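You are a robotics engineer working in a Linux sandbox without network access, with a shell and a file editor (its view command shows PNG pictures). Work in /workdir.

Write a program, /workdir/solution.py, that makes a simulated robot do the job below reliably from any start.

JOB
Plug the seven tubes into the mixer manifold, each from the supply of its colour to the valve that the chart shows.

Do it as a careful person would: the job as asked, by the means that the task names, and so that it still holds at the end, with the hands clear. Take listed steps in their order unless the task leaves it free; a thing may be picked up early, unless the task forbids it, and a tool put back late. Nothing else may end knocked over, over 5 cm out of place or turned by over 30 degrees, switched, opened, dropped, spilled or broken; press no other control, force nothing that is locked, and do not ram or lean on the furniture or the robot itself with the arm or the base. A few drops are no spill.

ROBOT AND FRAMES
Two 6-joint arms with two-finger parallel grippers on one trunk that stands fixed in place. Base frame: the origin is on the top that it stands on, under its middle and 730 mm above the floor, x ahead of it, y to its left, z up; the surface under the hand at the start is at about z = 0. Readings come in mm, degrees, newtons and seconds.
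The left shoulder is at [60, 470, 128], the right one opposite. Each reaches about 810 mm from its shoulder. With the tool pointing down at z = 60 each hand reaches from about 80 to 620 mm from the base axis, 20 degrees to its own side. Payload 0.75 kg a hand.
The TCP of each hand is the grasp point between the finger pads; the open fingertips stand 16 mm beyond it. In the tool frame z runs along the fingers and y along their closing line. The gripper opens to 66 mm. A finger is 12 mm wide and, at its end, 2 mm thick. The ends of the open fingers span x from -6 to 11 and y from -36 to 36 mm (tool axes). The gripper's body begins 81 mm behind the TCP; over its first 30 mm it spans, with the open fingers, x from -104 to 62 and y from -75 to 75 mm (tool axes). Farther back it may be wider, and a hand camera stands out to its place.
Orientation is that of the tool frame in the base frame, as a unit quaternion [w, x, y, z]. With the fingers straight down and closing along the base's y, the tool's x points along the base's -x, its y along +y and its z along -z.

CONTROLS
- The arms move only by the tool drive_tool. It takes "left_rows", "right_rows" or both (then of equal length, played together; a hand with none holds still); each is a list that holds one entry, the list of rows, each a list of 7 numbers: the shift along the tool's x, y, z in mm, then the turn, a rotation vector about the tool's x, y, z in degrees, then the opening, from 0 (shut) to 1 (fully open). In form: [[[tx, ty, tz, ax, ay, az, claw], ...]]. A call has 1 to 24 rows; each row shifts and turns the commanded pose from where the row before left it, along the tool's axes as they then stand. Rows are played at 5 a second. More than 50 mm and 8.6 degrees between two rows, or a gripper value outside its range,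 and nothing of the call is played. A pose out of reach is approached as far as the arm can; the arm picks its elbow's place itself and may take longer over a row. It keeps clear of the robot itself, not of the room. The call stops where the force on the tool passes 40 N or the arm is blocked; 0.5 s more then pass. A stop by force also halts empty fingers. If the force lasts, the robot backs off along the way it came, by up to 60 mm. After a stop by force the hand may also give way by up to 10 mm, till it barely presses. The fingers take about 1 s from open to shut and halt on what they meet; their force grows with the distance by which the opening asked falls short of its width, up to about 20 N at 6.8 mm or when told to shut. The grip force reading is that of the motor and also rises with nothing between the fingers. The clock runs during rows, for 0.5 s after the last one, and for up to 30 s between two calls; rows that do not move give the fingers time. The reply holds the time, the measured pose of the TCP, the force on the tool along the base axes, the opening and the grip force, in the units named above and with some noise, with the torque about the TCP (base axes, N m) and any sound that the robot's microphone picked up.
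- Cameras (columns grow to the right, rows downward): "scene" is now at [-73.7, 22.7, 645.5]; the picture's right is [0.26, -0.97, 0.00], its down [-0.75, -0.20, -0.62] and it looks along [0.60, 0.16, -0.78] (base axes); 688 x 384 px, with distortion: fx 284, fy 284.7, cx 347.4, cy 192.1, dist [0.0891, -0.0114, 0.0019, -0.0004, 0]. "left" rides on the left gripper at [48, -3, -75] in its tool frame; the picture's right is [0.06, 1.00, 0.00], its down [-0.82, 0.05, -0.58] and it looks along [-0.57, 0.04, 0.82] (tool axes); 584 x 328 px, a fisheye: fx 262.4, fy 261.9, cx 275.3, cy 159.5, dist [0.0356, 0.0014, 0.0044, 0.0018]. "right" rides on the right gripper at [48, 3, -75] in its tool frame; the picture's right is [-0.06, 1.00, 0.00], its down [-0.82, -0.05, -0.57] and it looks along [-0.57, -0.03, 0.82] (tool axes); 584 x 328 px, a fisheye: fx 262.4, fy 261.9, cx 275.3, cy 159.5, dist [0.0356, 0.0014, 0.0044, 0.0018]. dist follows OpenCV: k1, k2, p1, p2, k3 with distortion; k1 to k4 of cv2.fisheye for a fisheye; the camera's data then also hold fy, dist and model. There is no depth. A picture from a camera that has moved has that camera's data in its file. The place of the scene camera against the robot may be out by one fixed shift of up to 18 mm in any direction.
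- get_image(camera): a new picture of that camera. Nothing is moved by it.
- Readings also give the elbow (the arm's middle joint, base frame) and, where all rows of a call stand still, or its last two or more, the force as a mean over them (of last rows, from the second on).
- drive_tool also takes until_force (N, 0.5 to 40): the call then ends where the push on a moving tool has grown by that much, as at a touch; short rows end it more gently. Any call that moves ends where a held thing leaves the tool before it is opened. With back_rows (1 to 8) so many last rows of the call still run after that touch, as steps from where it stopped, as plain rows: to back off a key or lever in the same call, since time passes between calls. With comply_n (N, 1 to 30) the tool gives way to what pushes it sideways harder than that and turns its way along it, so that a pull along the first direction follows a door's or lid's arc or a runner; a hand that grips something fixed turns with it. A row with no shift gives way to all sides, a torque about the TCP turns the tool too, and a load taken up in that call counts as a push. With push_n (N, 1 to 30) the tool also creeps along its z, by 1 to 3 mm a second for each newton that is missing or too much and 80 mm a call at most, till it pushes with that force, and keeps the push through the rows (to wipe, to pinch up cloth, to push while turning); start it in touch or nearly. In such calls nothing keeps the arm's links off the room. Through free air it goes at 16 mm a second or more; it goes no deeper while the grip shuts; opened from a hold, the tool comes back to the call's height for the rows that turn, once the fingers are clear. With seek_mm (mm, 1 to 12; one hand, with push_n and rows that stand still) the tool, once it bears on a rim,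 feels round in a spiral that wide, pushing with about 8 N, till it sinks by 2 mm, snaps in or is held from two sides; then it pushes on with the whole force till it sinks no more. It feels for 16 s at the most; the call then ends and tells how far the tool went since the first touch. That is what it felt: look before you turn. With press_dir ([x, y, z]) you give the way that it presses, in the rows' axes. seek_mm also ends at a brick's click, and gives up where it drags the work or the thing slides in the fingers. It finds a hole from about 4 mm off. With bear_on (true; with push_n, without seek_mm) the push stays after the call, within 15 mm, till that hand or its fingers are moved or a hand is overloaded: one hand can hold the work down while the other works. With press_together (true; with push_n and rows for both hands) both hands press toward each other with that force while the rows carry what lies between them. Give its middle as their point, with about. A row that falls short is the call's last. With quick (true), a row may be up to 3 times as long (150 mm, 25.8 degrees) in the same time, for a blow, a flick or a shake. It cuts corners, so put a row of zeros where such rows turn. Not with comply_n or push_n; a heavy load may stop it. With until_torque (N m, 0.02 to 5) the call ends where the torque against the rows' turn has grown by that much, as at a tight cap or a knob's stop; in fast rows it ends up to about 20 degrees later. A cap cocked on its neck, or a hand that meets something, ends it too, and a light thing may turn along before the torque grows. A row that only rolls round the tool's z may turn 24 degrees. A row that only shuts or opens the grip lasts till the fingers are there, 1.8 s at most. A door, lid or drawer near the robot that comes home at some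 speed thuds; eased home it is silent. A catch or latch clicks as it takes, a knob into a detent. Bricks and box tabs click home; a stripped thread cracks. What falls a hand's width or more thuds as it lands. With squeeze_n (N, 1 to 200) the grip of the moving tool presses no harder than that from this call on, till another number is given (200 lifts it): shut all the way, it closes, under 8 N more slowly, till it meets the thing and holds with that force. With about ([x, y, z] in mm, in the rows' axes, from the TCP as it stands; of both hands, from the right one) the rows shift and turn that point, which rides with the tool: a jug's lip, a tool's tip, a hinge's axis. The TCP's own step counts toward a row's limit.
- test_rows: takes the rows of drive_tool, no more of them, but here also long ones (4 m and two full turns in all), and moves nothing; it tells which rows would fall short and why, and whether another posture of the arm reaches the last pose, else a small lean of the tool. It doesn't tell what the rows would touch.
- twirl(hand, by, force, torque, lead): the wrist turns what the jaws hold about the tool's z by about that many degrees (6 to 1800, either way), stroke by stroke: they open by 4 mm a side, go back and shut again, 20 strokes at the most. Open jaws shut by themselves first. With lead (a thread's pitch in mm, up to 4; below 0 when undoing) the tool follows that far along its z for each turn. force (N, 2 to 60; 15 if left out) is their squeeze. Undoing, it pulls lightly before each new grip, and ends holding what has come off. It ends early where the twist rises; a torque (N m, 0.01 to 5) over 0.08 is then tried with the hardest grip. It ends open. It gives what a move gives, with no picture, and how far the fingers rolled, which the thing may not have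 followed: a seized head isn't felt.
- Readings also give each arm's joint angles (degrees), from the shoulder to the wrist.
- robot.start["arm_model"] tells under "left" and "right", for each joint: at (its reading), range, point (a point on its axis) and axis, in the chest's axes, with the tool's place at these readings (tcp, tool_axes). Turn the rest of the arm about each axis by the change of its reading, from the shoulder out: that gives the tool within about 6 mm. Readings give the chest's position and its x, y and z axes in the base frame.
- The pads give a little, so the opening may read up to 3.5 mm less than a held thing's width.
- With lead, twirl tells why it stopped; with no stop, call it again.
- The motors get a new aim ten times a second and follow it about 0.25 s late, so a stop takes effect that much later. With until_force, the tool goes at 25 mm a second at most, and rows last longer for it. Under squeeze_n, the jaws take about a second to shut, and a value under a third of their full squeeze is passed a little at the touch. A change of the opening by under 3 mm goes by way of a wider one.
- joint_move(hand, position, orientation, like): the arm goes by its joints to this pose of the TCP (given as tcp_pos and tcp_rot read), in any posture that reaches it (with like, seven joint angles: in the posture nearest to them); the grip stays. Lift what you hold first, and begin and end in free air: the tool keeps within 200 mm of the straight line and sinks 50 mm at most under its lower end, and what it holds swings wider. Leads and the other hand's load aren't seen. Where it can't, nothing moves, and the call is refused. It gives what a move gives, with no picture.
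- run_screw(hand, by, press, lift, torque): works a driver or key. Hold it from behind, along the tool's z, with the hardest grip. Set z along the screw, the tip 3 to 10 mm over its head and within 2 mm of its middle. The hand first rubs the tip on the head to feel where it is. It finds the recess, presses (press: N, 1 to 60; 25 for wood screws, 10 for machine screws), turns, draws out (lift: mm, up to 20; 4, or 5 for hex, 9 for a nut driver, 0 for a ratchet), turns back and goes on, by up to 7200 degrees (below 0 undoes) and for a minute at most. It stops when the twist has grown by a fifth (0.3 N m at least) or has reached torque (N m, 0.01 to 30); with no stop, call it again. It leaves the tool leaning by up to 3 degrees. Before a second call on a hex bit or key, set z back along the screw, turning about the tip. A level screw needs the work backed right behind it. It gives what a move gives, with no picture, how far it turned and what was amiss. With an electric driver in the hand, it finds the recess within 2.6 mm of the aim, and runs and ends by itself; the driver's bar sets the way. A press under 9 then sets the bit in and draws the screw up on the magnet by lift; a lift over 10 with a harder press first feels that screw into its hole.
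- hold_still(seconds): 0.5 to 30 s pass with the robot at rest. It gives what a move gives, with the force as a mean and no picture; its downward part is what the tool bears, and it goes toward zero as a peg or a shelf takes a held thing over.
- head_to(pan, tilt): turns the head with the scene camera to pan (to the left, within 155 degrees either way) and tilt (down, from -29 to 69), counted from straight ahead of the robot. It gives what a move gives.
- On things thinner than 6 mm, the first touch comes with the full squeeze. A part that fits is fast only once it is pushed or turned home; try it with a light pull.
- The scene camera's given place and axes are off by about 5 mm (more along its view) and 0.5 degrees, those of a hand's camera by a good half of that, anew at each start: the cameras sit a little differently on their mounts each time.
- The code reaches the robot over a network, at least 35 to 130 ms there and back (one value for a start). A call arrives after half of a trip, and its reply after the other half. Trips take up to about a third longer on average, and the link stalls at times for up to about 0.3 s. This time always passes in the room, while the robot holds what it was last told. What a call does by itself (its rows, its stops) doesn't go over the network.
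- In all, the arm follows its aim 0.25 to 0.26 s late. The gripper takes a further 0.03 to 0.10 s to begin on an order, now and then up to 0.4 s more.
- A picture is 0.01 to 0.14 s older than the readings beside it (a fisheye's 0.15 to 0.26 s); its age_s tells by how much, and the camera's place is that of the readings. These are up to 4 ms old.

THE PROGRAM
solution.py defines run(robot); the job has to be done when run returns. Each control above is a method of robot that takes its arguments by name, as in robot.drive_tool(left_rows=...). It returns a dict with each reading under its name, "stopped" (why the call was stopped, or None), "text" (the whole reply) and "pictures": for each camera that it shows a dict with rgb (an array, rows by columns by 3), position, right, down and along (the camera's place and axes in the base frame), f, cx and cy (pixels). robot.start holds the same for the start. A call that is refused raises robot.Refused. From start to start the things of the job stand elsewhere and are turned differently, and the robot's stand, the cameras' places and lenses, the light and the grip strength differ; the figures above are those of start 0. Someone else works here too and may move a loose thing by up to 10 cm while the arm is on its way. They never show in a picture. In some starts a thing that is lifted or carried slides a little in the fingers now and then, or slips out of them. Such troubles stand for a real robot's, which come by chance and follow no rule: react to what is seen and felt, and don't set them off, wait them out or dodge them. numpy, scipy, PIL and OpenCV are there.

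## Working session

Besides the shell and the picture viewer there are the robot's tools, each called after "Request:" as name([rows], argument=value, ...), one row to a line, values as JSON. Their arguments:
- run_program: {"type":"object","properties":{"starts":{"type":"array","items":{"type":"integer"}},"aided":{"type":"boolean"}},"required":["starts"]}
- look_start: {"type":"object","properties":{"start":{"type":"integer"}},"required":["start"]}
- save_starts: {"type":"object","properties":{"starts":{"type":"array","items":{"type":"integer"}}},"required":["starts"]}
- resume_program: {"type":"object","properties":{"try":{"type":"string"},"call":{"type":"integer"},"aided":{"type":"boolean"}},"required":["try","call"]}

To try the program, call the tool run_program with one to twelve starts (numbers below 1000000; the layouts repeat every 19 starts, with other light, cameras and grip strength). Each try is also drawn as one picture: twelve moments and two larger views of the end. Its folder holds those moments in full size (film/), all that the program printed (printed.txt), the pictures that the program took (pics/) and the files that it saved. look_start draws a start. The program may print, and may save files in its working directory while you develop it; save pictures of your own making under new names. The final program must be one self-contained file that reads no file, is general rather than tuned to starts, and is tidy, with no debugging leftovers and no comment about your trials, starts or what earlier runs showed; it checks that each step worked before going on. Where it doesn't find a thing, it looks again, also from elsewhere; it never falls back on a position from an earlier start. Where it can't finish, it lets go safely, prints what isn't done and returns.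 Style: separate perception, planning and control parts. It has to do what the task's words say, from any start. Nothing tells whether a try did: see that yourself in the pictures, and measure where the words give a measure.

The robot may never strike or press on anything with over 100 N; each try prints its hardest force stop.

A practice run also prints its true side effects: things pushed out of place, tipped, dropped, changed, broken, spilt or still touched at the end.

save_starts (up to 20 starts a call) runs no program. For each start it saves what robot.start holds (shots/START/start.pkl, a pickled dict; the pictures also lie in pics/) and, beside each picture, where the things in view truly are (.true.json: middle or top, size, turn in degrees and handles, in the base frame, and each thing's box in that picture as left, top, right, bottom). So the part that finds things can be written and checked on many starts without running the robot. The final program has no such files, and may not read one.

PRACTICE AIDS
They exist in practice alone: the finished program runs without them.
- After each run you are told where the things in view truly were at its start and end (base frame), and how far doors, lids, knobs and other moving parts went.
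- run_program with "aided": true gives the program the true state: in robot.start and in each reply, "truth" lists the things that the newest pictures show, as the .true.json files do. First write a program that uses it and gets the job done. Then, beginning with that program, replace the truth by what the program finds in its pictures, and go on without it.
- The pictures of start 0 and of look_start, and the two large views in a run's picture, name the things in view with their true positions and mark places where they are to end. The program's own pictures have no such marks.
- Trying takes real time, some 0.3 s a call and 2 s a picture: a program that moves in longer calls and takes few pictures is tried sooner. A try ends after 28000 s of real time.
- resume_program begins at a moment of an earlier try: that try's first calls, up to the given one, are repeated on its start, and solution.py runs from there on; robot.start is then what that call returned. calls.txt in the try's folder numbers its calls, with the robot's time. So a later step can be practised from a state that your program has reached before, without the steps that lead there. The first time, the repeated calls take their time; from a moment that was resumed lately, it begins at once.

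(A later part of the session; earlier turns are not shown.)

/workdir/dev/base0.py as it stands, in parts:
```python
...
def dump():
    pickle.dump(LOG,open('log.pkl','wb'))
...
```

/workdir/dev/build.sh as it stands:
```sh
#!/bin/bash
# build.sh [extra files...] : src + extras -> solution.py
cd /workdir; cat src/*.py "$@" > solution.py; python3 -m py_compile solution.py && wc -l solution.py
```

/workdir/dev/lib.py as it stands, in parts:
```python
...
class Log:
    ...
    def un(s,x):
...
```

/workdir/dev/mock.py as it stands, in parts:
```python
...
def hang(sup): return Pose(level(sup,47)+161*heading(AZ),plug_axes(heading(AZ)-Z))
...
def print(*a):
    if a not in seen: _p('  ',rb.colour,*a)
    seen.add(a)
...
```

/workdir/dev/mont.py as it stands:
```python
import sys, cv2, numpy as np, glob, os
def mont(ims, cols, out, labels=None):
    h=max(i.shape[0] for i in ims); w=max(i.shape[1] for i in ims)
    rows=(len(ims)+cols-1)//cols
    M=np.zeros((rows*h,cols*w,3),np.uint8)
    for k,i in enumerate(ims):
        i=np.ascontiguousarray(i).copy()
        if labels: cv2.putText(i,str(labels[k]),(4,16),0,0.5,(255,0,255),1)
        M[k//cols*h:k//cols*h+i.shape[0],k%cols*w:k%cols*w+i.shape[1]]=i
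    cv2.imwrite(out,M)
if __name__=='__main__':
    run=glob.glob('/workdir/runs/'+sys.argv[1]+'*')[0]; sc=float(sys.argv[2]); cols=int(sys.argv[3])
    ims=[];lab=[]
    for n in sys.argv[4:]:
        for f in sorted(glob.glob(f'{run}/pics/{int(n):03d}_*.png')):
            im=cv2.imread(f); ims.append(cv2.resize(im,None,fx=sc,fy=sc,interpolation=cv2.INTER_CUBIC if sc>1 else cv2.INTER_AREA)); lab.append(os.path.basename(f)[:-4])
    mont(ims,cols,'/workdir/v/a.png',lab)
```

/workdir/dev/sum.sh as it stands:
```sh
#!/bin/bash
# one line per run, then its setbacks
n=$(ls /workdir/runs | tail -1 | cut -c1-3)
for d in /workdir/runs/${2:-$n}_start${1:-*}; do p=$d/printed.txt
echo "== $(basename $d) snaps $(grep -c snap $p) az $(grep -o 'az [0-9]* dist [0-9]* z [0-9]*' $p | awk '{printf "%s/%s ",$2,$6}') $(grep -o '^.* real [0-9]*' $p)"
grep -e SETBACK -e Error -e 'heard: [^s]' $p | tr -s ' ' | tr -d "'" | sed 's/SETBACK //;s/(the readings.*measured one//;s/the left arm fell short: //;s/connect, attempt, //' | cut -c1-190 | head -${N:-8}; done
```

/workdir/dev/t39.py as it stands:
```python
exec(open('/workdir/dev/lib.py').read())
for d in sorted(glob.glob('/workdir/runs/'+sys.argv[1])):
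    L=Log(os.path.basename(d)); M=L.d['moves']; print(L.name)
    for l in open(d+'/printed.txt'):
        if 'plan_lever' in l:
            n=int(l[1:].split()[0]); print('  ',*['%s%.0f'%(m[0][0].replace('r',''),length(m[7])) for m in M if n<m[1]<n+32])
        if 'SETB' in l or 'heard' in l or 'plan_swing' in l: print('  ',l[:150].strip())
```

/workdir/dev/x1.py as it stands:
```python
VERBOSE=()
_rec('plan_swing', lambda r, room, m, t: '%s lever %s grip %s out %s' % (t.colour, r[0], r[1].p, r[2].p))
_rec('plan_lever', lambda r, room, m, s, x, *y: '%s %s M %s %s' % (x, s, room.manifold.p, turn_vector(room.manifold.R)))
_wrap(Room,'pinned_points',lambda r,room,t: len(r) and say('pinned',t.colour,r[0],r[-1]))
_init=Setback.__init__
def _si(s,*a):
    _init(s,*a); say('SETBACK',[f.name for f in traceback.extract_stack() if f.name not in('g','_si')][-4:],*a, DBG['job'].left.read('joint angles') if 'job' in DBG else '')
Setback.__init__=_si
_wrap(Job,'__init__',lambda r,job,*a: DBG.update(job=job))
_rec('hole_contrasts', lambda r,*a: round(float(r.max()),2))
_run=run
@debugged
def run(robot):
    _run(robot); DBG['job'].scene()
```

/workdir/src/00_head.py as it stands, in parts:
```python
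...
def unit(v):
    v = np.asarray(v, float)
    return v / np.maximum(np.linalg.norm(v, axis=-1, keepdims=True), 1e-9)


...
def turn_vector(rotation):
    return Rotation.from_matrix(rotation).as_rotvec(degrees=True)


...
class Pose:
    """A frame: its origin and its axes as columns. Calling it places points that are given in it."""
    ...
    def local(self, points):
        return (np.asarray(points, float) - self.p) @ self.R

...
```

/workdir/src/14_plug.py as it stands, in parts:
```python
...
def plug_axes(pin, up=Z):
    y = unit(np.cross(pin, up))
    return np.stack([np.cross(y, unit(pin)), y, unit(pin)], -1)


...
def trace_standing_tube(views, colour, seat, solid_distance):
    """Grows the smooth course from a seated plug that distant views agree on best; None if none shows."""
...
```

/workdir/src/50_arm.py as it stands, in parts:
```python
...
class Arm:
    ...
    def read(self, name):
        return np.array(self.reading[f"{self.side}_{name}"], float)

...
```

Request:
run_program(starts=[4454,122,84,14,33], aided=true)

```text
start 4454: the program ran to its end; ended at 228 s after 141 calls; force stops 0; side effects: none; picture: runs/052_start4454/film.png
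truly, at the start (base frame, mm): brown tube middle [220.0, 338.0, 6.0]; brown plug middle [109.0, 288.0, 7.0], turned 114.0 degrees; brown plug middle [331.0, 388.0, 8.0], turned 115.0 degrees; white tube middle [267.0, -118.0, 6.0]; white plug middle [160.0, -176.0, 7.0], turned 118.0 degrees; white plug middle [374.0, -58.0, 8.0], turned 120.0 degrees; yellow tube middle [409.0, 530.0, 5.0]; yellow plug middle [287.0, 522.0, 7.0], turned 94.0 degrees; yellow plug middle [531.0, 538.0, 7.0], turned 94.0 degrees; green tube middle [329.0, 115.0, 6.0]; green plug middle [207.0, 115.0, 21.0], turned 89.0 degrees; green plug middle [453.0, 115.0, 18.0], turned 94.0 degrees; orange tube middle [315.0, 374.0, 5.0]; orange plug middle [193.0, 379.0, 7.0], turned 88.0 degrees; orange plug middle [437.0, 369.0, 7.0], turned 88.0 degrees; blue tube middle [331.0, -79.0, 5.0]
truly, at the end (base frame, mm): brown tube middle [220.0, 338.0, 6.0]; brown plug middle [109.0, 288.0, 7.0], turned 114.0 degrees; brown plug middle [331.0, 388.0, 8.0], turned 115.0 degrees; white tube middle [267.0, -118.0, 6.0]; white plug middle [160.0, -176.0, 7.0], turned 118.0 degrees; white plug middle [374.0, -58.0, 8.0], turned 120.0 degrees; yellow tube middle [409.0, 530.0, 5.0]; yellow plug middle [287.0, 522.0, 7.0], turned 94.0 degrees; yellow plug middle [531.0, 538.0, 7.0], turned 94.0 degrees; green tube middle [358.0, 12.0, 5.0]; green plug middle [247.0, -39.0, 14.0], turned 115.0 degrees; green plug middle [474.0, 47.0, 9.0], turned 104.0 degrees; orange tube middle [315.0, 374.0, 5.0]; orange plug middle [193.0, 379.0, 7.0], turned 88.0 degrees; orange plug middle [437.0, 369.0, 7.0], turned 88.0 degrees; blue tube middle [329.0, -81.0, 5.0]

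start 122: the program ran to its end; ended at 239 s after 149 calls; force stops 0; side effects: none; picture: runs/052_start122/film.png
truly, at the start (base frame, mm): brown tube middle [220.0, 338.0, 6.0]; brown plug middle [109.0, 288.0, 7.0], turned 114.0 degrees; brown plug middle [331.0, 388.0, 8.0], turned 115.0 degrees; white tube middle [267.0, -118.0, 6.0]; white plug middle [160.0, -176.0, 7.0], turned 118.0 degrees; white plug middle [374.0, -58.0, 8.0], turned 120.0 degrees; yellow tube middle [409.0, 530.0, 5.0]; yellow plug middle [287.0, 522.0, 7.0], turned 94.0 degrees; yellow plug middle [531.0, 538.0, 7.0], turned 94.0 degrees; green tube middle [329.0, 115.0, 6.0]; green plug middle [207.0, 115.0, 21.0], turned 89.0 degrees; green plug middle [453.0, 115.0, 18.0], turned 94.0 degrees; orange tube middle [315.0, 374.0, 5.0]; orange plug middle [193.0, 379.0, 7.0], turned 88.0 degrees; orange plug middle [437.0, 369.0, 7.0], turned 88.0 degrees; blue tube middle [331.0, -79.0, 5.0]
truly, at the end (base frame, mm): brown tube middle [220.0, 338.0, 6.0]; brown plug middle [109.0, 288.0, 7.0], turned 114.0 degrees; brown plug middle [331.0, 388.0, 8.0], turned 115.0 degrees; white tube middle [261.0, -120.0, 6.0]; white plug middle [155.0, -179.0, 7.0], turned 119.0 degrees; white plug middle [368.0, -60.0, 8.0], turned 119.0 degrees; yellow tube middle [409.0, 530.0, 5.0]; yellow plug middle [287.0, 522.0, 7.0], turned 94.0 degrees; yellow plug middle [531.0, 538.0, 7.0], turned 94.0 degrees; green tube middle [352.0, 9.0, 6.0]; green plug middle [239.0, -36.0, 16.0], turned 104.0 degrees; green plug middle [469.0, 41.0, 8.0], turned 105.0 degrees; orange tube middle [315.0, 374.0, 5.0]; orange plug middle [193.0, 379.0, 7.0], turned 88.0 degrees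; orange plug middle [437.0, 369.0, 7.0], turned 88.0 degrees; blue tube middle [323.0, -82.0, 5.0]

start 84: the program ran to its end; ended at 236 s after 159 calls; force stops 0; side effects: none; picture: runs/052_start84/film.png
truly, at the start (base frame, mm): brown tube middle [220.0, 338.0, 6.0]; brown plug middle [109.0, 288.0, 7.0], turned 114.0 degrees; brown plug middle [331.0, 388.0, 8.0], turned 115.0 degrees; white tube middle [267.0, -118.0, 6.0]; white plug middle [160.0, -176.0, 7.0], turned 118.0 degrees; white plug middle [374.0, -58.0, 8.0], turned 120.0 degrees; yellow tube middle [409.0, 530.0, 5.0]; yellow plug middle [287.0, 522.0, 7.0], turned 94.0 degrees; yellow plug middle [531.0, 538.0, 7.0], turned 94.0 degrees; green tube middle [329.0, 115.0, 6.0]; green plug middle [207.0, 115.0, 21.0], turned 89.0 degrees; green plug middle [453.0, 115.0, 18.0], turned 94.0 degrees; orange tube middle [315.0, 374.0, 5.0]; orange plug middle [193.0, 379.0, 7.0], turned 88.0 degrees; orange plug middle [437.0, 369.0, 7.0], turned 88.0 degrees; blue tube middle [331.0, -79.0, 5.0]
truly, at the end (base frame, mm): brown tube middle [220.0, 338.0, 6.0]; brown plug middle [109.0, 288.0, 7.0], turned 114.0 degrees; brown plug middle [331.0, 388.0, 8.0], turned 115.0 degrees; white tube middle [262.0, -117.0, 7.0]; white plug middle [156.0, -178.0, 7.0], turned 120.0 degrees; white plug middle [368.0, -58.0, 8.0], turned 119.0 degrees; yellow tube middle [409.0, 530.0, 5.0]; yellow plug middle [287.0, 522.0, 7.0], turned 94.0 degrees; yellow plug middle [531.0, 538.0, 7.0], turned 94.0 degrees; green tube middle [355.0, 12.0, 6.0]; green plug middle [241.0, -31.0, 7.0], turned 112.0 degrees; green plug middle [473.0, 45.0, 8.0], turned 105.0 degrees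; orange tube middle [315.0, 374.0, 5.0]; orange plug middle [193.0, 379.0, 7.0], turned 88.0 degrees; orange plug middle [437.0, 369.0, 7.0], turned 88.0 degrees; blue tube middle [321.0, -82.0, 5.0]

start 14: the program ran to its end; ended at 229 s after 148 calls; force stops 0; side effects: none; picture: runs/052_start14/film.png
truly, at the start (base frame, mm): brown tube middle [288.0, 309.0, 30.0]; brown plug middle [224.0, 210.0, 11.0], turned 138.0 degrees; brown plug middle [355.0, 407.0, 11.0], turned 152.0 degrees; white tube middle [405.0, -131.0, 5.0]; white plug middle [284.0, -126.0, 7.0], turned 87.0 degrees; white plug middle [527.0, -137.0, 7.0], turned 87.0 degrees; yellow tube middle [307.0, 474.0, 5.0]; yellow plug middle [192.0, 433.0, 7.0], turned 110.0 degrees; yellow plug middle [422.0, 516.0, 7.0], turned 110.0 degrees; green tube middle [375.0, 18.0, 24.0]; green plug middle [266.0, 69.0, 43.0], turned 67.0 degrees; green plug middle [486.0, -30.0, 9.0], turned 69.0 degrees; orange tube middle [382.0, 397.0, 5.0]; orange plug middle [261.0, 406.0, 8.0], turned 84.0 degrees; orange plug middle [504.0, 390.0, 7.0], turned 88.0 degrees; blue tube middle [362.0, 10.0, 4.0]
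truly, at the end (base frame, mm): brown tube middle [267.0, 333.0, 9.0]; brown plug middle [238.0, 215.0, 7.0], turned -144.0 degrees; brown plug middle [293.0, 453.0, 10.0], turned -99.0 degrees; white tube middle [405.0, -131.0, 5.0]; white plug middle [284.0, -126.0, 7.0], turned 87.0 degrees; white plug middle [527.0, -137.0, 7.0], turned 87.0 degrees; yellow tube middle [307.0, 475.0, 5.0]; yellow plug middle [192.0, 433.0, 7.0], turned 110.0 degrees; yellow plug middle [422.0, 516.0, 7.0], turned 110.0 degrees; green tube middle [355.0, -36.0, 8.0]; green plug middle [254.0, -104.0, 8.0], turned -57.0 degrees; green plug middle [456.0, 33.0, 8.0], turned -55.0 degrees; orange tube middle [391.0, 463.0, 10.0]; orange plug middle [294.0, 390.0, 12.0], turned -52.0 degrees; orange plug middle [491.0, 533.0, 8.0], turned -55.0 degrees; blue tube middle [364.0, 16.0, 6.0]

start 33: the program ran to its end; ended at 236 s after 145 calls; force stops 0; side effects: none; picture: runs/052_start33/film.png
truly, at the start (base frame, mm): brown tube middle [288.0, 309.0, 30.0]; brown plug middle [224.0, 210.0, 11.0], turned 138.0 degrees; brown plug middle [355.0, 407.0, 11.0], turned 152.0 degrees; white tube middle [405.0, -131.0, 5.0]; white plug middle [284.0, -126.0, 7.0], turned 87.0 degrees; white plug middle [527.0, -137.0, 7.0], turned 87.0 degrees; yellow tube middle [307.0, 474.0, 5.0]; yellow plug middle [192.0, 433.0, 7.0], turned 110.0 degrees; yellow plug middle [422.0, 516.0, 7.0], turned 110.0 degrees; green tube middle [375.0, 18.0, 24.0]; green plug middle [266.0, 69.0, 43.0], turned 67.0 degrees; green plug middle [486.0, -30.0, 9.0], turned 69.0 degrees; orange tube middle [382.0, 397.0, 5.0]; orange plug middle [261.0, 406.0, 8.0], turned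 84.0 degrees; orange plug middle [504.0, 390.0, 7.0], turned 88.0 degrees; blue tube middle [362.0, 10.0, 4.0]
truly, at the end (base frame, mm): brown tube middle [413.0, 486.0, 7.0]; brown plug middle [298.0, 445.0, 8.0], turned -69.0 degrees; brown plug middle [529.0, 522.0, 8.0], turned -74.0 degrees; white tube middle [405.0, -131.0, 5.0]; white plug middle [284.0, -126.0, 7.0], turned 87.0 degrees; white plug middle [527.0, -137.0, 7.0], turned 87.0 degrees; yellow tube middle [307.0, 474.0, 5.0]; yellow plug middle [192.0, 433.0, 7.0], turned 110.0 degrees; yellow plug middle [422.0, 516.0, 7.0], turned 110.0 degrees; green tube middle [358.0, -34.0, 8.0]; green plug middle [256.0, -100.0, 8.0], turned -57.0 degrees; green plug middle [460.0, 34.0, 8.0], turned -56.0 degrees; orange tube middle [382.0, 397.0, 6.0]; orange plug middle [261.0, 406.0, 8.0], turned 84.0 degrees; orange plug middle [504.0, 390.0, 7.0], turned 88.0 degrees; blue tube middle [362.0, 16.0, 6.0]
```

```bash
cd /workdir && python3 dev/t39.py '052*'
```

```text
052_start122
   [40 78] plan_swing green lever (np.float64(62.0), 15) grip [223.6 113.4  17. ] out [263.5 -18.4  23. ]
   6 6 4 3 1 2 2 1 1 2 3 5 5 5 7 10 14 17 5 l5 3 3
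   [93 151] plan_swing green lever [-50. -45.] grip [441.7 127.8  20.1] out [467.4  41.8  22.6]
   5 4 3 2 2 1 2 3 1 2 1 2 3 2 2 5 6 4 4 9 14 10 l6
052_start14
   4 3 3 3 3 4 2 3 2 2 2 3 5 3 4 5 6 7 7 7 8 13 15
052_start33
   4 5 3 3 2 2 2 3 2 2 3 4 5 4 4 5 9 7 5 9 7 20 16
052_start4454
   [40 76] plan_swing green lever (np.float64(62.0), 15) grip [224.2 112.5  17. ] out [264.8 -19.4  23. ]
   5 5 5 5 5 3 2 2 1 3 4 7 8 8 8 9 11 10 17 13 l6
   [94 147] plan_swing green lever [-50. -45.] grip [447.1 119.8  17. ] out [469.9  41.7  22.6]
   3 4 4 3 1 3 2 1 1 1 2 4 4 5 10 15 3 l7 7 6 3 l1
052_start84
   [40 76] plan_swing green lever (np.float64(62.0), 15) grip [224.3 113.4  17. ] out [264.7 -18.8  23. ]
   5 5 5 2 1 2 1 1 2 3 2 2 4 5 5 5 7 9 5 7 14 14 12 13
   [101 151] plan_swing green lever [-50. -45.] grip [445.6 118.1  17. ] out [470.9  41.5  22.5]
   4 5 3 4 2 2 2 2 1 2 2 2 2 1 3 2 1 4 4 5 5 7 11 16
```

```bash
cd /workdir && cp -r src keep/src_052; head -c 900 dev/x2.py; echo ------; head -c 1200 dev/x3.py; echo -----; head -c 300 dev/x5.py; echo ----; head -c 300 dev/x6.py; for s in 3042 10789; do ls runs/046_start$s/pics/*.png | xargs -n1 basename | sed 's/.png//;s/_left/l/;s/_scene/S/;s/_right/r/' | sort -n | tail -78 | tr '\n' ' '; echo; done
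```

```text
@debugged
def run(robot):
    job=DBG['job']=Job(robot); arm=job.left
    np.set_printoptions(precision=2)
    R=grip_axes(-Z,Y,42); g=Pose(np.array([420.,120,190]),R)
    arm.move(Pose(np.array([340.,300,300]),R),g.shifted(40*Z),g)
    def pr(): print(arm.model.joints(arm.aim)-arm.model.joints(arm.reported), arm.sense.round().astype(int), arm.pose.p-arm.goal.p, np.delete(arm.read('joint angles'),2)-arm.model.joints(arm.reported))
    for i in range(14):
        arm.follow([g.shifted(-2*i*Z)]); pr()
    print('rest')
    for i in range(4):
        arm.follow([arm.goal]); pr()
    print('hold')
    for i in range(3):
        arm.reading=robot.hold_still(seconds=2); pr()
    print('limit')
    q=arm.model.joints(arm.goal.shifted(100*Z))
    for a in (150,170,179,170,150):
        q[5]=a; arm.move(arm.model.pose(q)); pr(); print([l for l in arm.reading['text'].split('\n') if not l.startswit------
@debugged
def run(robot):
    job=DBG['job']=Job(robot); job.prepare(); arm=job.left; room=job.room
    for colour in ['orange','green','yellow','white','brown']:
        place=None
        while place is None: place=job.carry(colour,job.survey())
        held=job.take_from_table(colour,place)
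        upright = plug_axes(-Z, Y); start = arm.goal * held; c=np.array([330.,130,270])
        for stop in [start.shifted([0, -20, 150]), Pose(level(start.p, 250) + [40, -60, 0], turn_onto(Z, [-1, -1, 1.2]) @ upright),Pose(c,turn(Y,-30)@upright)]:
            arm.move(stop * held.inverse(), step=15)
        held=job.see_held(colour,held,[arm.look()])
        def az():
            r=robot.get_image(camera='scene'); h=(arm.pose*held).p
            P=[np.array(t['centre']) for t in r['truth'] if t['name']==colour+' plug' and length(t['centre']-h)>60]
            return round(bearing(P[0]-h)%360) if P else None
        out=[]
        for a in (180,270,340):
            arm.move(Pose(c,turn(np.cross(Z,heading(a)),20)@upright)*held.inverse(),step=15,rest=5); o=[az()]
            arm.move(Pose(c,upright)*held.inverse(),step=8,rest=5); o.append(az())
            robot.hold_still(seconds=10); o.appen-----
def run(robot):
    room=Room(); arm=Arm(robot,'right',room)
    arm.opening=66.0
    for eye in ((200,-130,110),(200,-110,60),(290,-100,60)):
        arm.move(view_pose(arm.mount,np.array(eye,float),np.array([265,55,45.]),-Z),rest=2)
        arm.picture()
    robot.get_image(camera='scene')
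----
_c=Job.connect
def _conn(s,c): DBG['c']=c; _c(s,c)
Job.connect=_conn
_ft=find_tube
def find_tube(v,c,*a):
    r=_ft(v,c,*a)
    if c!=DBG.get('c'): return r
    say('find',c,v.id,r and r.frame.p); return r if v.fisheye else None
_sp=spot_hanging_plug
def spot_hanging_plug(vs,c,*a):
    r=_sp(vs,c,*a442l 444l 456S 459l 461l 463l 465l 468l 472l 477l 479l 495S 497l 499l 501l 519l 522l 525l 529l 533l 535l 548S 551l 553l 555l 557l 560l 564l 568l 570l 586S 588r 590r 593r 609l 612l 616l 620l 624l 626l 640S 643l 645l 647l 649l 652l 659S 662l 664l 666l 668l 671l 675l 679l 681l 697S 699l 701l 703l 721l 723l 726l 730l 735l 737l 754l 766S 769l 771l 773l 775l 778l 782l 786l 788l 800S 802l 804l 
362l 367l 369l 382S 385l 387l 389l 391l 394l 398l 403l 405l 421S 423l 425l 427l 439l 441l 444l 448l 452l 454l 470S 473l 475l 477l 479l 482l 486l 490l 492l 510S 512r 514r 517r 536l 538l 542l 546l 550l 552l 567S 570l 572l 574l 576l 579l 582S 585l 587l 589l 591l 594l 598l 602l 604l 621S 623l 625l 627l 640l 642l 645l 649l 654l 656l 668S 671l 673l 675l 677l 680l 684l 688l 690l 704S 706l 708l 
```

```bash
cd /workdir && python3 - <<'E'
import sys,glob; sys.path.append('dev')
from mont import mont
import cv2
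fs=[f'3042/pics/{i}' for i in (647,649,652,671)]+[f'10789/pics/{i}' for i in (574,576,579,594)]
ims=[cv2.imread('runs/046_start'+f+'_left.png')[:250,100:450] for f in fs]
mont(ims,4,'v/a.png',fs)
E
```

```text
(no output)
```

View /workdir/v/a.png

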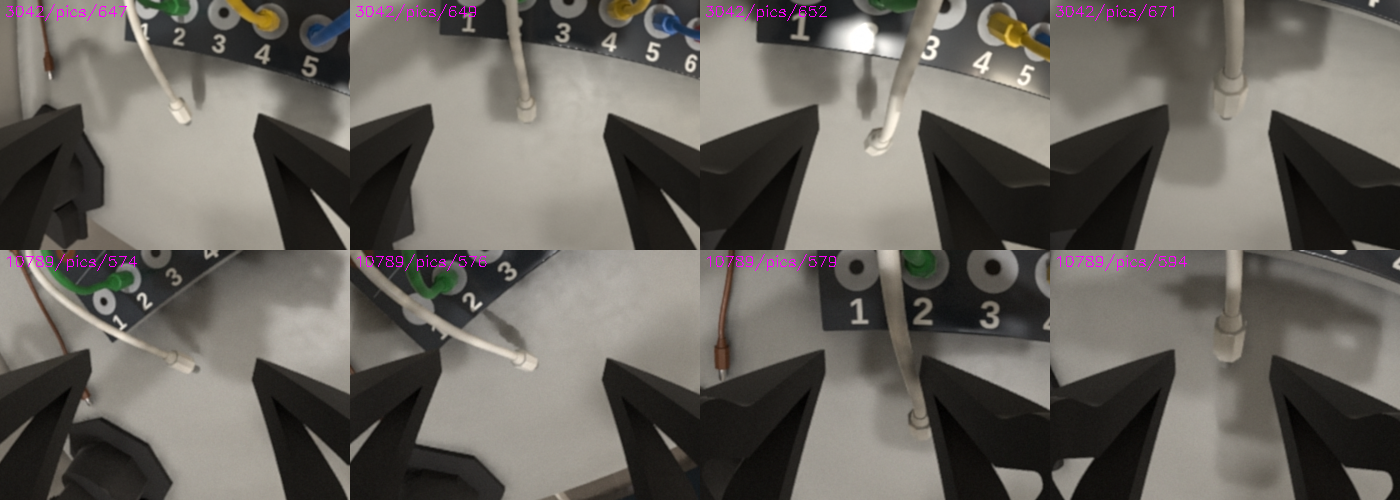

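```bash
cd /workdir && cat > dev/t40.py <<'E'
exec(open('/workdir/dev/lib.py').read())
from multiprocessing import Pool
def job(d):
    L=Log(os.path.basename(d)); out=[]
    C=L.d['calls']; room=None; st=None
    for k,(nm,n,a,r) in enumerate(C):
        if nm=='plan_carry': room=L.un(a[0])
        if nm=='trace_standing_tube': st=a
        if nm=='find_hanging_plug' and r is not None and st:
            nxt=[c for c in C[k:] if c[0]=='fit_plug' and c[2][1]==a[1] and len(c[2][0])==3]
            if not nxt: continue
            P=L.un(nxt[0][3])[0]; s=L.un(st)
            course=trace_standing_tube(s[0],s[1],s[2],room.solid_distance)
            out.append((L.name,n,a[1],course,P,room))
    return out
if __name__=='__main__':
    cv2.setNumThreads(0)
    R=sum(Pool(2).map(job,sorted(glob.glob('/workdir/runs/042_*'))),[])
    pickle.dump(R,open('/workdir/dev/hang.pkl','wb'))
    for sel in (lambda c:c=='white',lambda c:c!='white'):
        E=[]
        for name,n,c,course,P,room in R:
            G=Pose(course[-1],plug_axes(unit(course[-1]-course[-20])))
            if sel(c): E.append(np.append(G.local(P.p),turn_vector(G.R.T@plug_axes(P.R[:,2]))))
        print(len(E)); print(np.percentile(E,[0,10,50,90,100],axis=0).round())
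E
time OMP_NUM_THREADS=1 python3 dev/t40.py
```

```text
11
[[-11.   1.  -2. -10. -15.   1.]
 [ -9.   1.   1.  -8. -15.   1.]
 [ -7.   2.   6.  -5.  -8.   5.]
 [ -2.   4.   7.  -2.  -2.   7.]
 [ -2.   5.  10.  -1.  -2.  10.]]
66
[[-24. -13. -23.  -9. -20.  -9.]
 [ -8.  -4. -13.  -6. -10.  -4.]
 [ -2.  -0.  -2.  -0.  -3.   0.]
 [  3.   3.   5.   4.   7.   6.]
 [  9.   5.  10.   8.  16.   9.]]
real	1m13.287s
user	2m14.275s
sys	0m0.872s
```

```bash
cd /workdir && bash dev/build.sh dev/dbg.py dev/x1.py
```

```text
1967 solution.py
```

Request:
run_program(starts=[3042,10789], aided=true)

```text
start 3042: the program ran to its end; ended at 1135 s after 807 calls; force stops 1, the hardest at 42 N; side effects: none; picture: runs/053_start3042/film.png
truly, at the start (base frame, mm): brown tube middle [285.0, 392.0, 24.0]; brown plug middle [223.0, 496.0, 8.0], turned -149.0 degrees; brown plug middle [345.0, 287.0, 42.0], turned -151.0 degrees; white tube middle [340.0, -124.0, 5.0]; white plug middle [221.0, -99.0, 7.0], turned 78.0 degrees; white plug middle [460.0, -149.0, 7.0], turned 78.0 degrees; yellow tube middle [305.0, 405.0, 11.0]; yellow plug middle [199.0, 345.0, 8.0], turned -61.0 degrees; yellow plug middle [410.0, 467.0, 7.0], turned -59.0 degrees; green tube middle [389.0, 1.0, 5.0]; green plug middle [267.0, 5.0, 7.0], turned 88.0 degrees; green plug middle [510.0, -3.0, 7.0], turned 88.0 degrees; orange tube middle [367.0, 387.0, 6.0]; orange plug middle [245.0, 392.0, 8.0], turned -4.0 degrees; orange plug middle [489.0, 375.0, 8.0], turned 174.0 degrees; blue tube middle [288.0, -24.0, 5.0]
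truly, at the end (base frame, mm): brown tube middle [384.0, 268.0, 105.0]; brown plug middle [415.0, 308.0, 41.0], turned 137.0 degrees; brown plug middle [350.0, 227.0, 41.0], turned 44.0 degrees; white tube middle [379.0, 285.0, 105.0]; white plug middle [419.0, 270.0, 40.0], turned 180.0 degrees; white plug middle [343.0, 302.0, 40.0], turned 11.0 degrees; yellow tube middle [387.0, 214.0, 106.0]; yellow plug middle [352.0, 189.0, 41.0], turned -109.0 degrees; yellow plug middle [421.0, 232.0, 40.0], turned 2.0 degrees; green tube middle [389.0, 230.0, 103.0]; green plug middle [424.0, 194.0, 40.0], turned 179.0 degrees; green plug middle [346.0, 264.0, 40.0], turned 0.0 degrees; orange tube middle [395.0, 118.0, 105.0]; orange plug middle [361.0, 76.0, 40.0], turned -177.0 degrees; orange plug middle [427.0, 156.0, 40.0], turned 2.0 degrees; blue tube middle [389.0, 134.0, 105.0]

start 10789: the program ran to its end; ended at 1041 s after 667 calls; force stops 0; side effects: none; picture: runs/053_start10789/film.png
truly, at the start (base frame, mm): brown tube middle [331.0, 416.0, 5.0]; brown plug middle [209.0, 426.0, 7.0], turned 85.0 degrees; brown plug middle [452.0, 406.0, 7.0], turned 85.0 degrees; white tube middle [357.0, -133.0, 5.0]; white plug middle [237.0, -112.0, 7.0], turned 80.0 degrees; white plug middle [478.0, -154.0, 7.0], turned 80.0 degrees; yellow tube middle [446.0, 536.0, 5.0]; yellow plug middle [327.0, 566.0, 7.0], turned 76.0 degrees; yellow plug middle [564.0, 506.0, 7.0], turned 76.0 degrees; green tube middle [324.0, 1.0, 5.0]; green plug middle [202.0, 3.0, 7.0], turned 89.0 degrees; green plug middle [446.0, -1.0, 7.0], turned 89.0 degrees; orange tube middle [376.0, 363.0, 5.0]; orange plug middle [254.0, 367.0, 7.0],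 turned 88.0 degrees; orange plug middle [498.0, 360.0, 7.0], turned 88.0 degrees; blue tube middle [417.0, -59.0, 5.0]
truly, at the end (base frame, mm): brown tube middle [345.0, 260.0, 105.0]; brown plug middle [315.0, 215.0, 41.0], turned -165.0 degrees; brown plug middle [371.0, 303.0, 41.0], turned -42.0 degrees; white tube middle [337.0, 276.0, 105.0]; white plug middle [379.0, 266.0, 40.0], turned -179.0 degrees; white plug middle [300.0, 290.0, 40.0], turned -77.0 degrees; yellow tube middle [356.0, 205.0, 106.0]; yellow plug middle [322.0, 178.0, 40.0], turned -165.0 degrees; yellow plug middle [386.0, 229.0, 41.0], turned -45.0 degrees; green tube middle [354.0, 223.0, 104.0]; green plug middle [393.0, 192.0, 41.0], turned 180.0 degrees; green plug middle [308.0, 253.0, 41.0], turned -3.0 degrees; orange tube middle [372.0, 112.0, 105.0]; orange plug middle [344.0, 67.0, 40.0], turned -168.0 degrees; orange plug middle [400.0, 154.0, 40.0], turned 2.0 degrees; blue tube middle [365.0, 127.0, 106.0]
```

```bash
cd /workdir && bash dev/sum.sh
```

```text
== 053_start10789 snaps 14 az 185/48 181/36 190/46 174/39 164/52 147/36 177/52  [667 1041] real 1649
== 053_start3042 snaps 14 az 196/52 176/45 182/46 194/40 232/105 188/28 185/33 182/47  [807 1135] real 1900
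[61 102] heard: thud
[669 942] [insert, clicks_in, follow, play] stopped in row 1 (left hand): the force on the tool passed its limit at 42 N  [ 56.2 5.2 0. 153.2 -110.1 51.5 -20.1]
```

```bash
cd /workdir && ls && wc -l src/*.py && cat dev/build.sh && ls runs* 2>/dev/null | tail -20; cat dev/lib.py
```

```text
__pycache__
dev
keep
pics
runs
shots
solution.py
src
start0
v
  146 src/00_head.py
  114 src/10_camera.py
  143 src/11_manifold.py
   32 src/12_chart.py
  114 src/13_tubes.py
  192 src/14_plug.py
   66 src/30_kinematics.py
   28 src/31_calibration.py
  162 src/32_room.py
  255 src/33_grips.py
  127 src/50_arm.py
  500 src/60_job.py
 1879 total
#!/bin/bash
# build.sh [extra files...] : src + extras -> solution.py
cd /workdir; cat src/*.py "$@" > solution.py; python3 -m py_compile solution.py && wc -l solution.py
046_start6572
046_start7276
046_start7961
046_start8667
046_start9374
047_start4454
048_start4454
049_start0
050_start0
051_start122
051_start27
051_start4454
051_start84
052_start122
052_start14
052_start33
052_start4454
052_start84
053_start10789
053_start3042
import glob,pickle,sys,os,json
for _f in sorted(glob.glob('/workdir/src/*.py')): exec(compile(open(_f).read(),_f,'exec'))
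sys.path.append('/workdir/dev')
from mont import mont
np.set_printoptions(precision=2,suppress=True,linewidth=200)
def shot(s): return pickle.load(open(f'/workdir/shots/{s}/start.pkl','rb'))
def up(rgb,k): return cv2.resize(np.ascontiguousarray(rgb[:,:,::-1]),None,fx=k,fy=k,interpolation=cv2.INTER_CUBIC)
def dots(im,uv,k,col=(255,0,255),r=1,off=(0,0)):
    for u in uv.reshape(-1,2):
        if np.all(np.abs(u)<5000): cv2.circle(im,tuple(int(v) for v in np.round((u-off+.5)*k-.5)),r,col,-1)
def rays(v,uv):
    uv=np.asarray(uv,float).reshape(-1,1,2); K=np.array([[v.focal[0],0,v.centre[0]],[0,v.focal[1],v.centre[1]],[0,0,1]])
    n=(cv2.fisheye.undistortPoints(uv,K,v.dist[:4]) if v.fisheye else cv2.undistortPoints(uv,K,v.dist)).reshape(-1,2)
    return unit(np.c_[n,np.ones(len(n))])@v.pose.R.T
def tcp(r,side='left'): return Pose(np.array(r[side+'_tcp_pos'],float),Rotation.from_quat(np.roll(r[side+'_tcp_rot'],-1)).as_matrix())
def calviews(s):
    """calibrated views of run 010"""
    K,x,N=pickle.load(open('/workdir/dev/sol.pkl','rb'))[s]; M=pickle.load(open('/workdir/dev/cal.pkl','rb'))[s][0]
    Mt=Pose(M.p+[x[0],x[1],x[15]],turn_by([x[16],x[17],x[2]])@M.R)
    L=pickle.load(open(f'/workdir/runs/010_start{s}/log.pkl','rb')); V=[]
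    for tag,r,p in L[1:]:
        v=View(p['pictures']['left']); T=K.pose(K.joints(tcp(r))+x[3:9]); v.pose=T*Pose(x[9:12],turn_by(x[12:15]))*N; v.hide_fingers(T,66); v.truth=p.get('truth'); V.append(v)
    sc=View(L[0][2]['pictures']['scene']); F=find_manifold(sc); sc.pose.p+=Mt.p-F.p; sc.truth=L[0][2].get('truth')
    return Mt,sc,V
class Log:
    def __init__(s,run):
        s.dir=sorted(glob.glob(f'/workdir/runs/{run}'))[-1]; s.d=pickle.load(open(s.dir+'/log.pkl','rb')); s.name=os.path.basename(s.dir)
    def view(s,i):
        d=s.d['views'][i]; v=View.__new__(View); v.rgb=cv2.imdecode(d['png'],1); v.pose=Pose(*d['pose']); v.id=i
        for k in('focal','centre','dist','fisheye','truth','n','where','width'): setattr(v,k,d[k])
        v.clear=np.pad(np.ones(np.array(v.rgb.shape[:2])-4,np.float32),2)
        if d['tool']: v.tool=Pose(*d['tool']); v.hide_fingers(v.tool,d['width'])
        return v
    def un(s,x):
        if isinstance(x,tuple):
            if x[0]=='view':
                v=s.view(x[1]); v.pose=Pose(x[2],x[3]); return v.riding(v.pose) if x[4] else v
            if x[0]=='room':
                r=Room(); vars(r).update(s.un(x[1])); return r
            return Pose(*x[1:]) if x[0]=='pose' else Tube(*x[1:])
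        if isinstance(x,list): return [s.un(y) for y in x]
        if isinstance(x,dict): return {k:s.un(y) for k,y in x.items()}
        return x
    def calls(s,name,colour=None,ns=None):
        for nm,n,a,r in s.d['calls']:
            if nm==name and (colour is None or a[1]==colour) and (ns is None or n in ns): yield n,s.un(a),s.un(r)
def draw_plug(v,plug,half=45,k=3,col=(255,0,255),others=()):
    c=np.round(v.project(plug.p)).astype(int); im=up(cv2.getRectSubPix(v.rgb,(2*half+1,2*half+1),tuple(map(float,c))),k)
    for pl,cc in [(plug,col)]+[(o,(255,255,0)) for o in others]:
        p,al,f1,f2,_,sh=PLUG_EDGES[:6]; e=pl.local(v.pose.p)-p; f=((e*f1).sum(1)>0).astype(int)+((e*f2).sum(1)>0); m=(f==1)|((f==2)&(sh>0))
        dots(im,v.project(pl(p[m])),k,cc,1,c-half)
    return im

def draw_held(v,plug,half=40,k=4):
    c=np.round(v.project(plug.p)).astype(int); im=up(cv2.getRectSubPix(v.rgb,(2*half+1,2*half+1),tuple(map(float,c))),k)
    dots(im,v.project(plug(HELD_EDGES[0])),k,(255,255,0),1,c-half); return im
def rooms():
    for s,(a,b,c,d) in pickle.load(open('/workdir/dev/rooms.pkl','rb')).items():
        r=Room(); r.manifold=Pose(a,b); r.chart=Pose(c,d); r.supplies=COLOURS; r.valves=['white','green','brown','yellow','blue','red','orange']; yield s,r
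```

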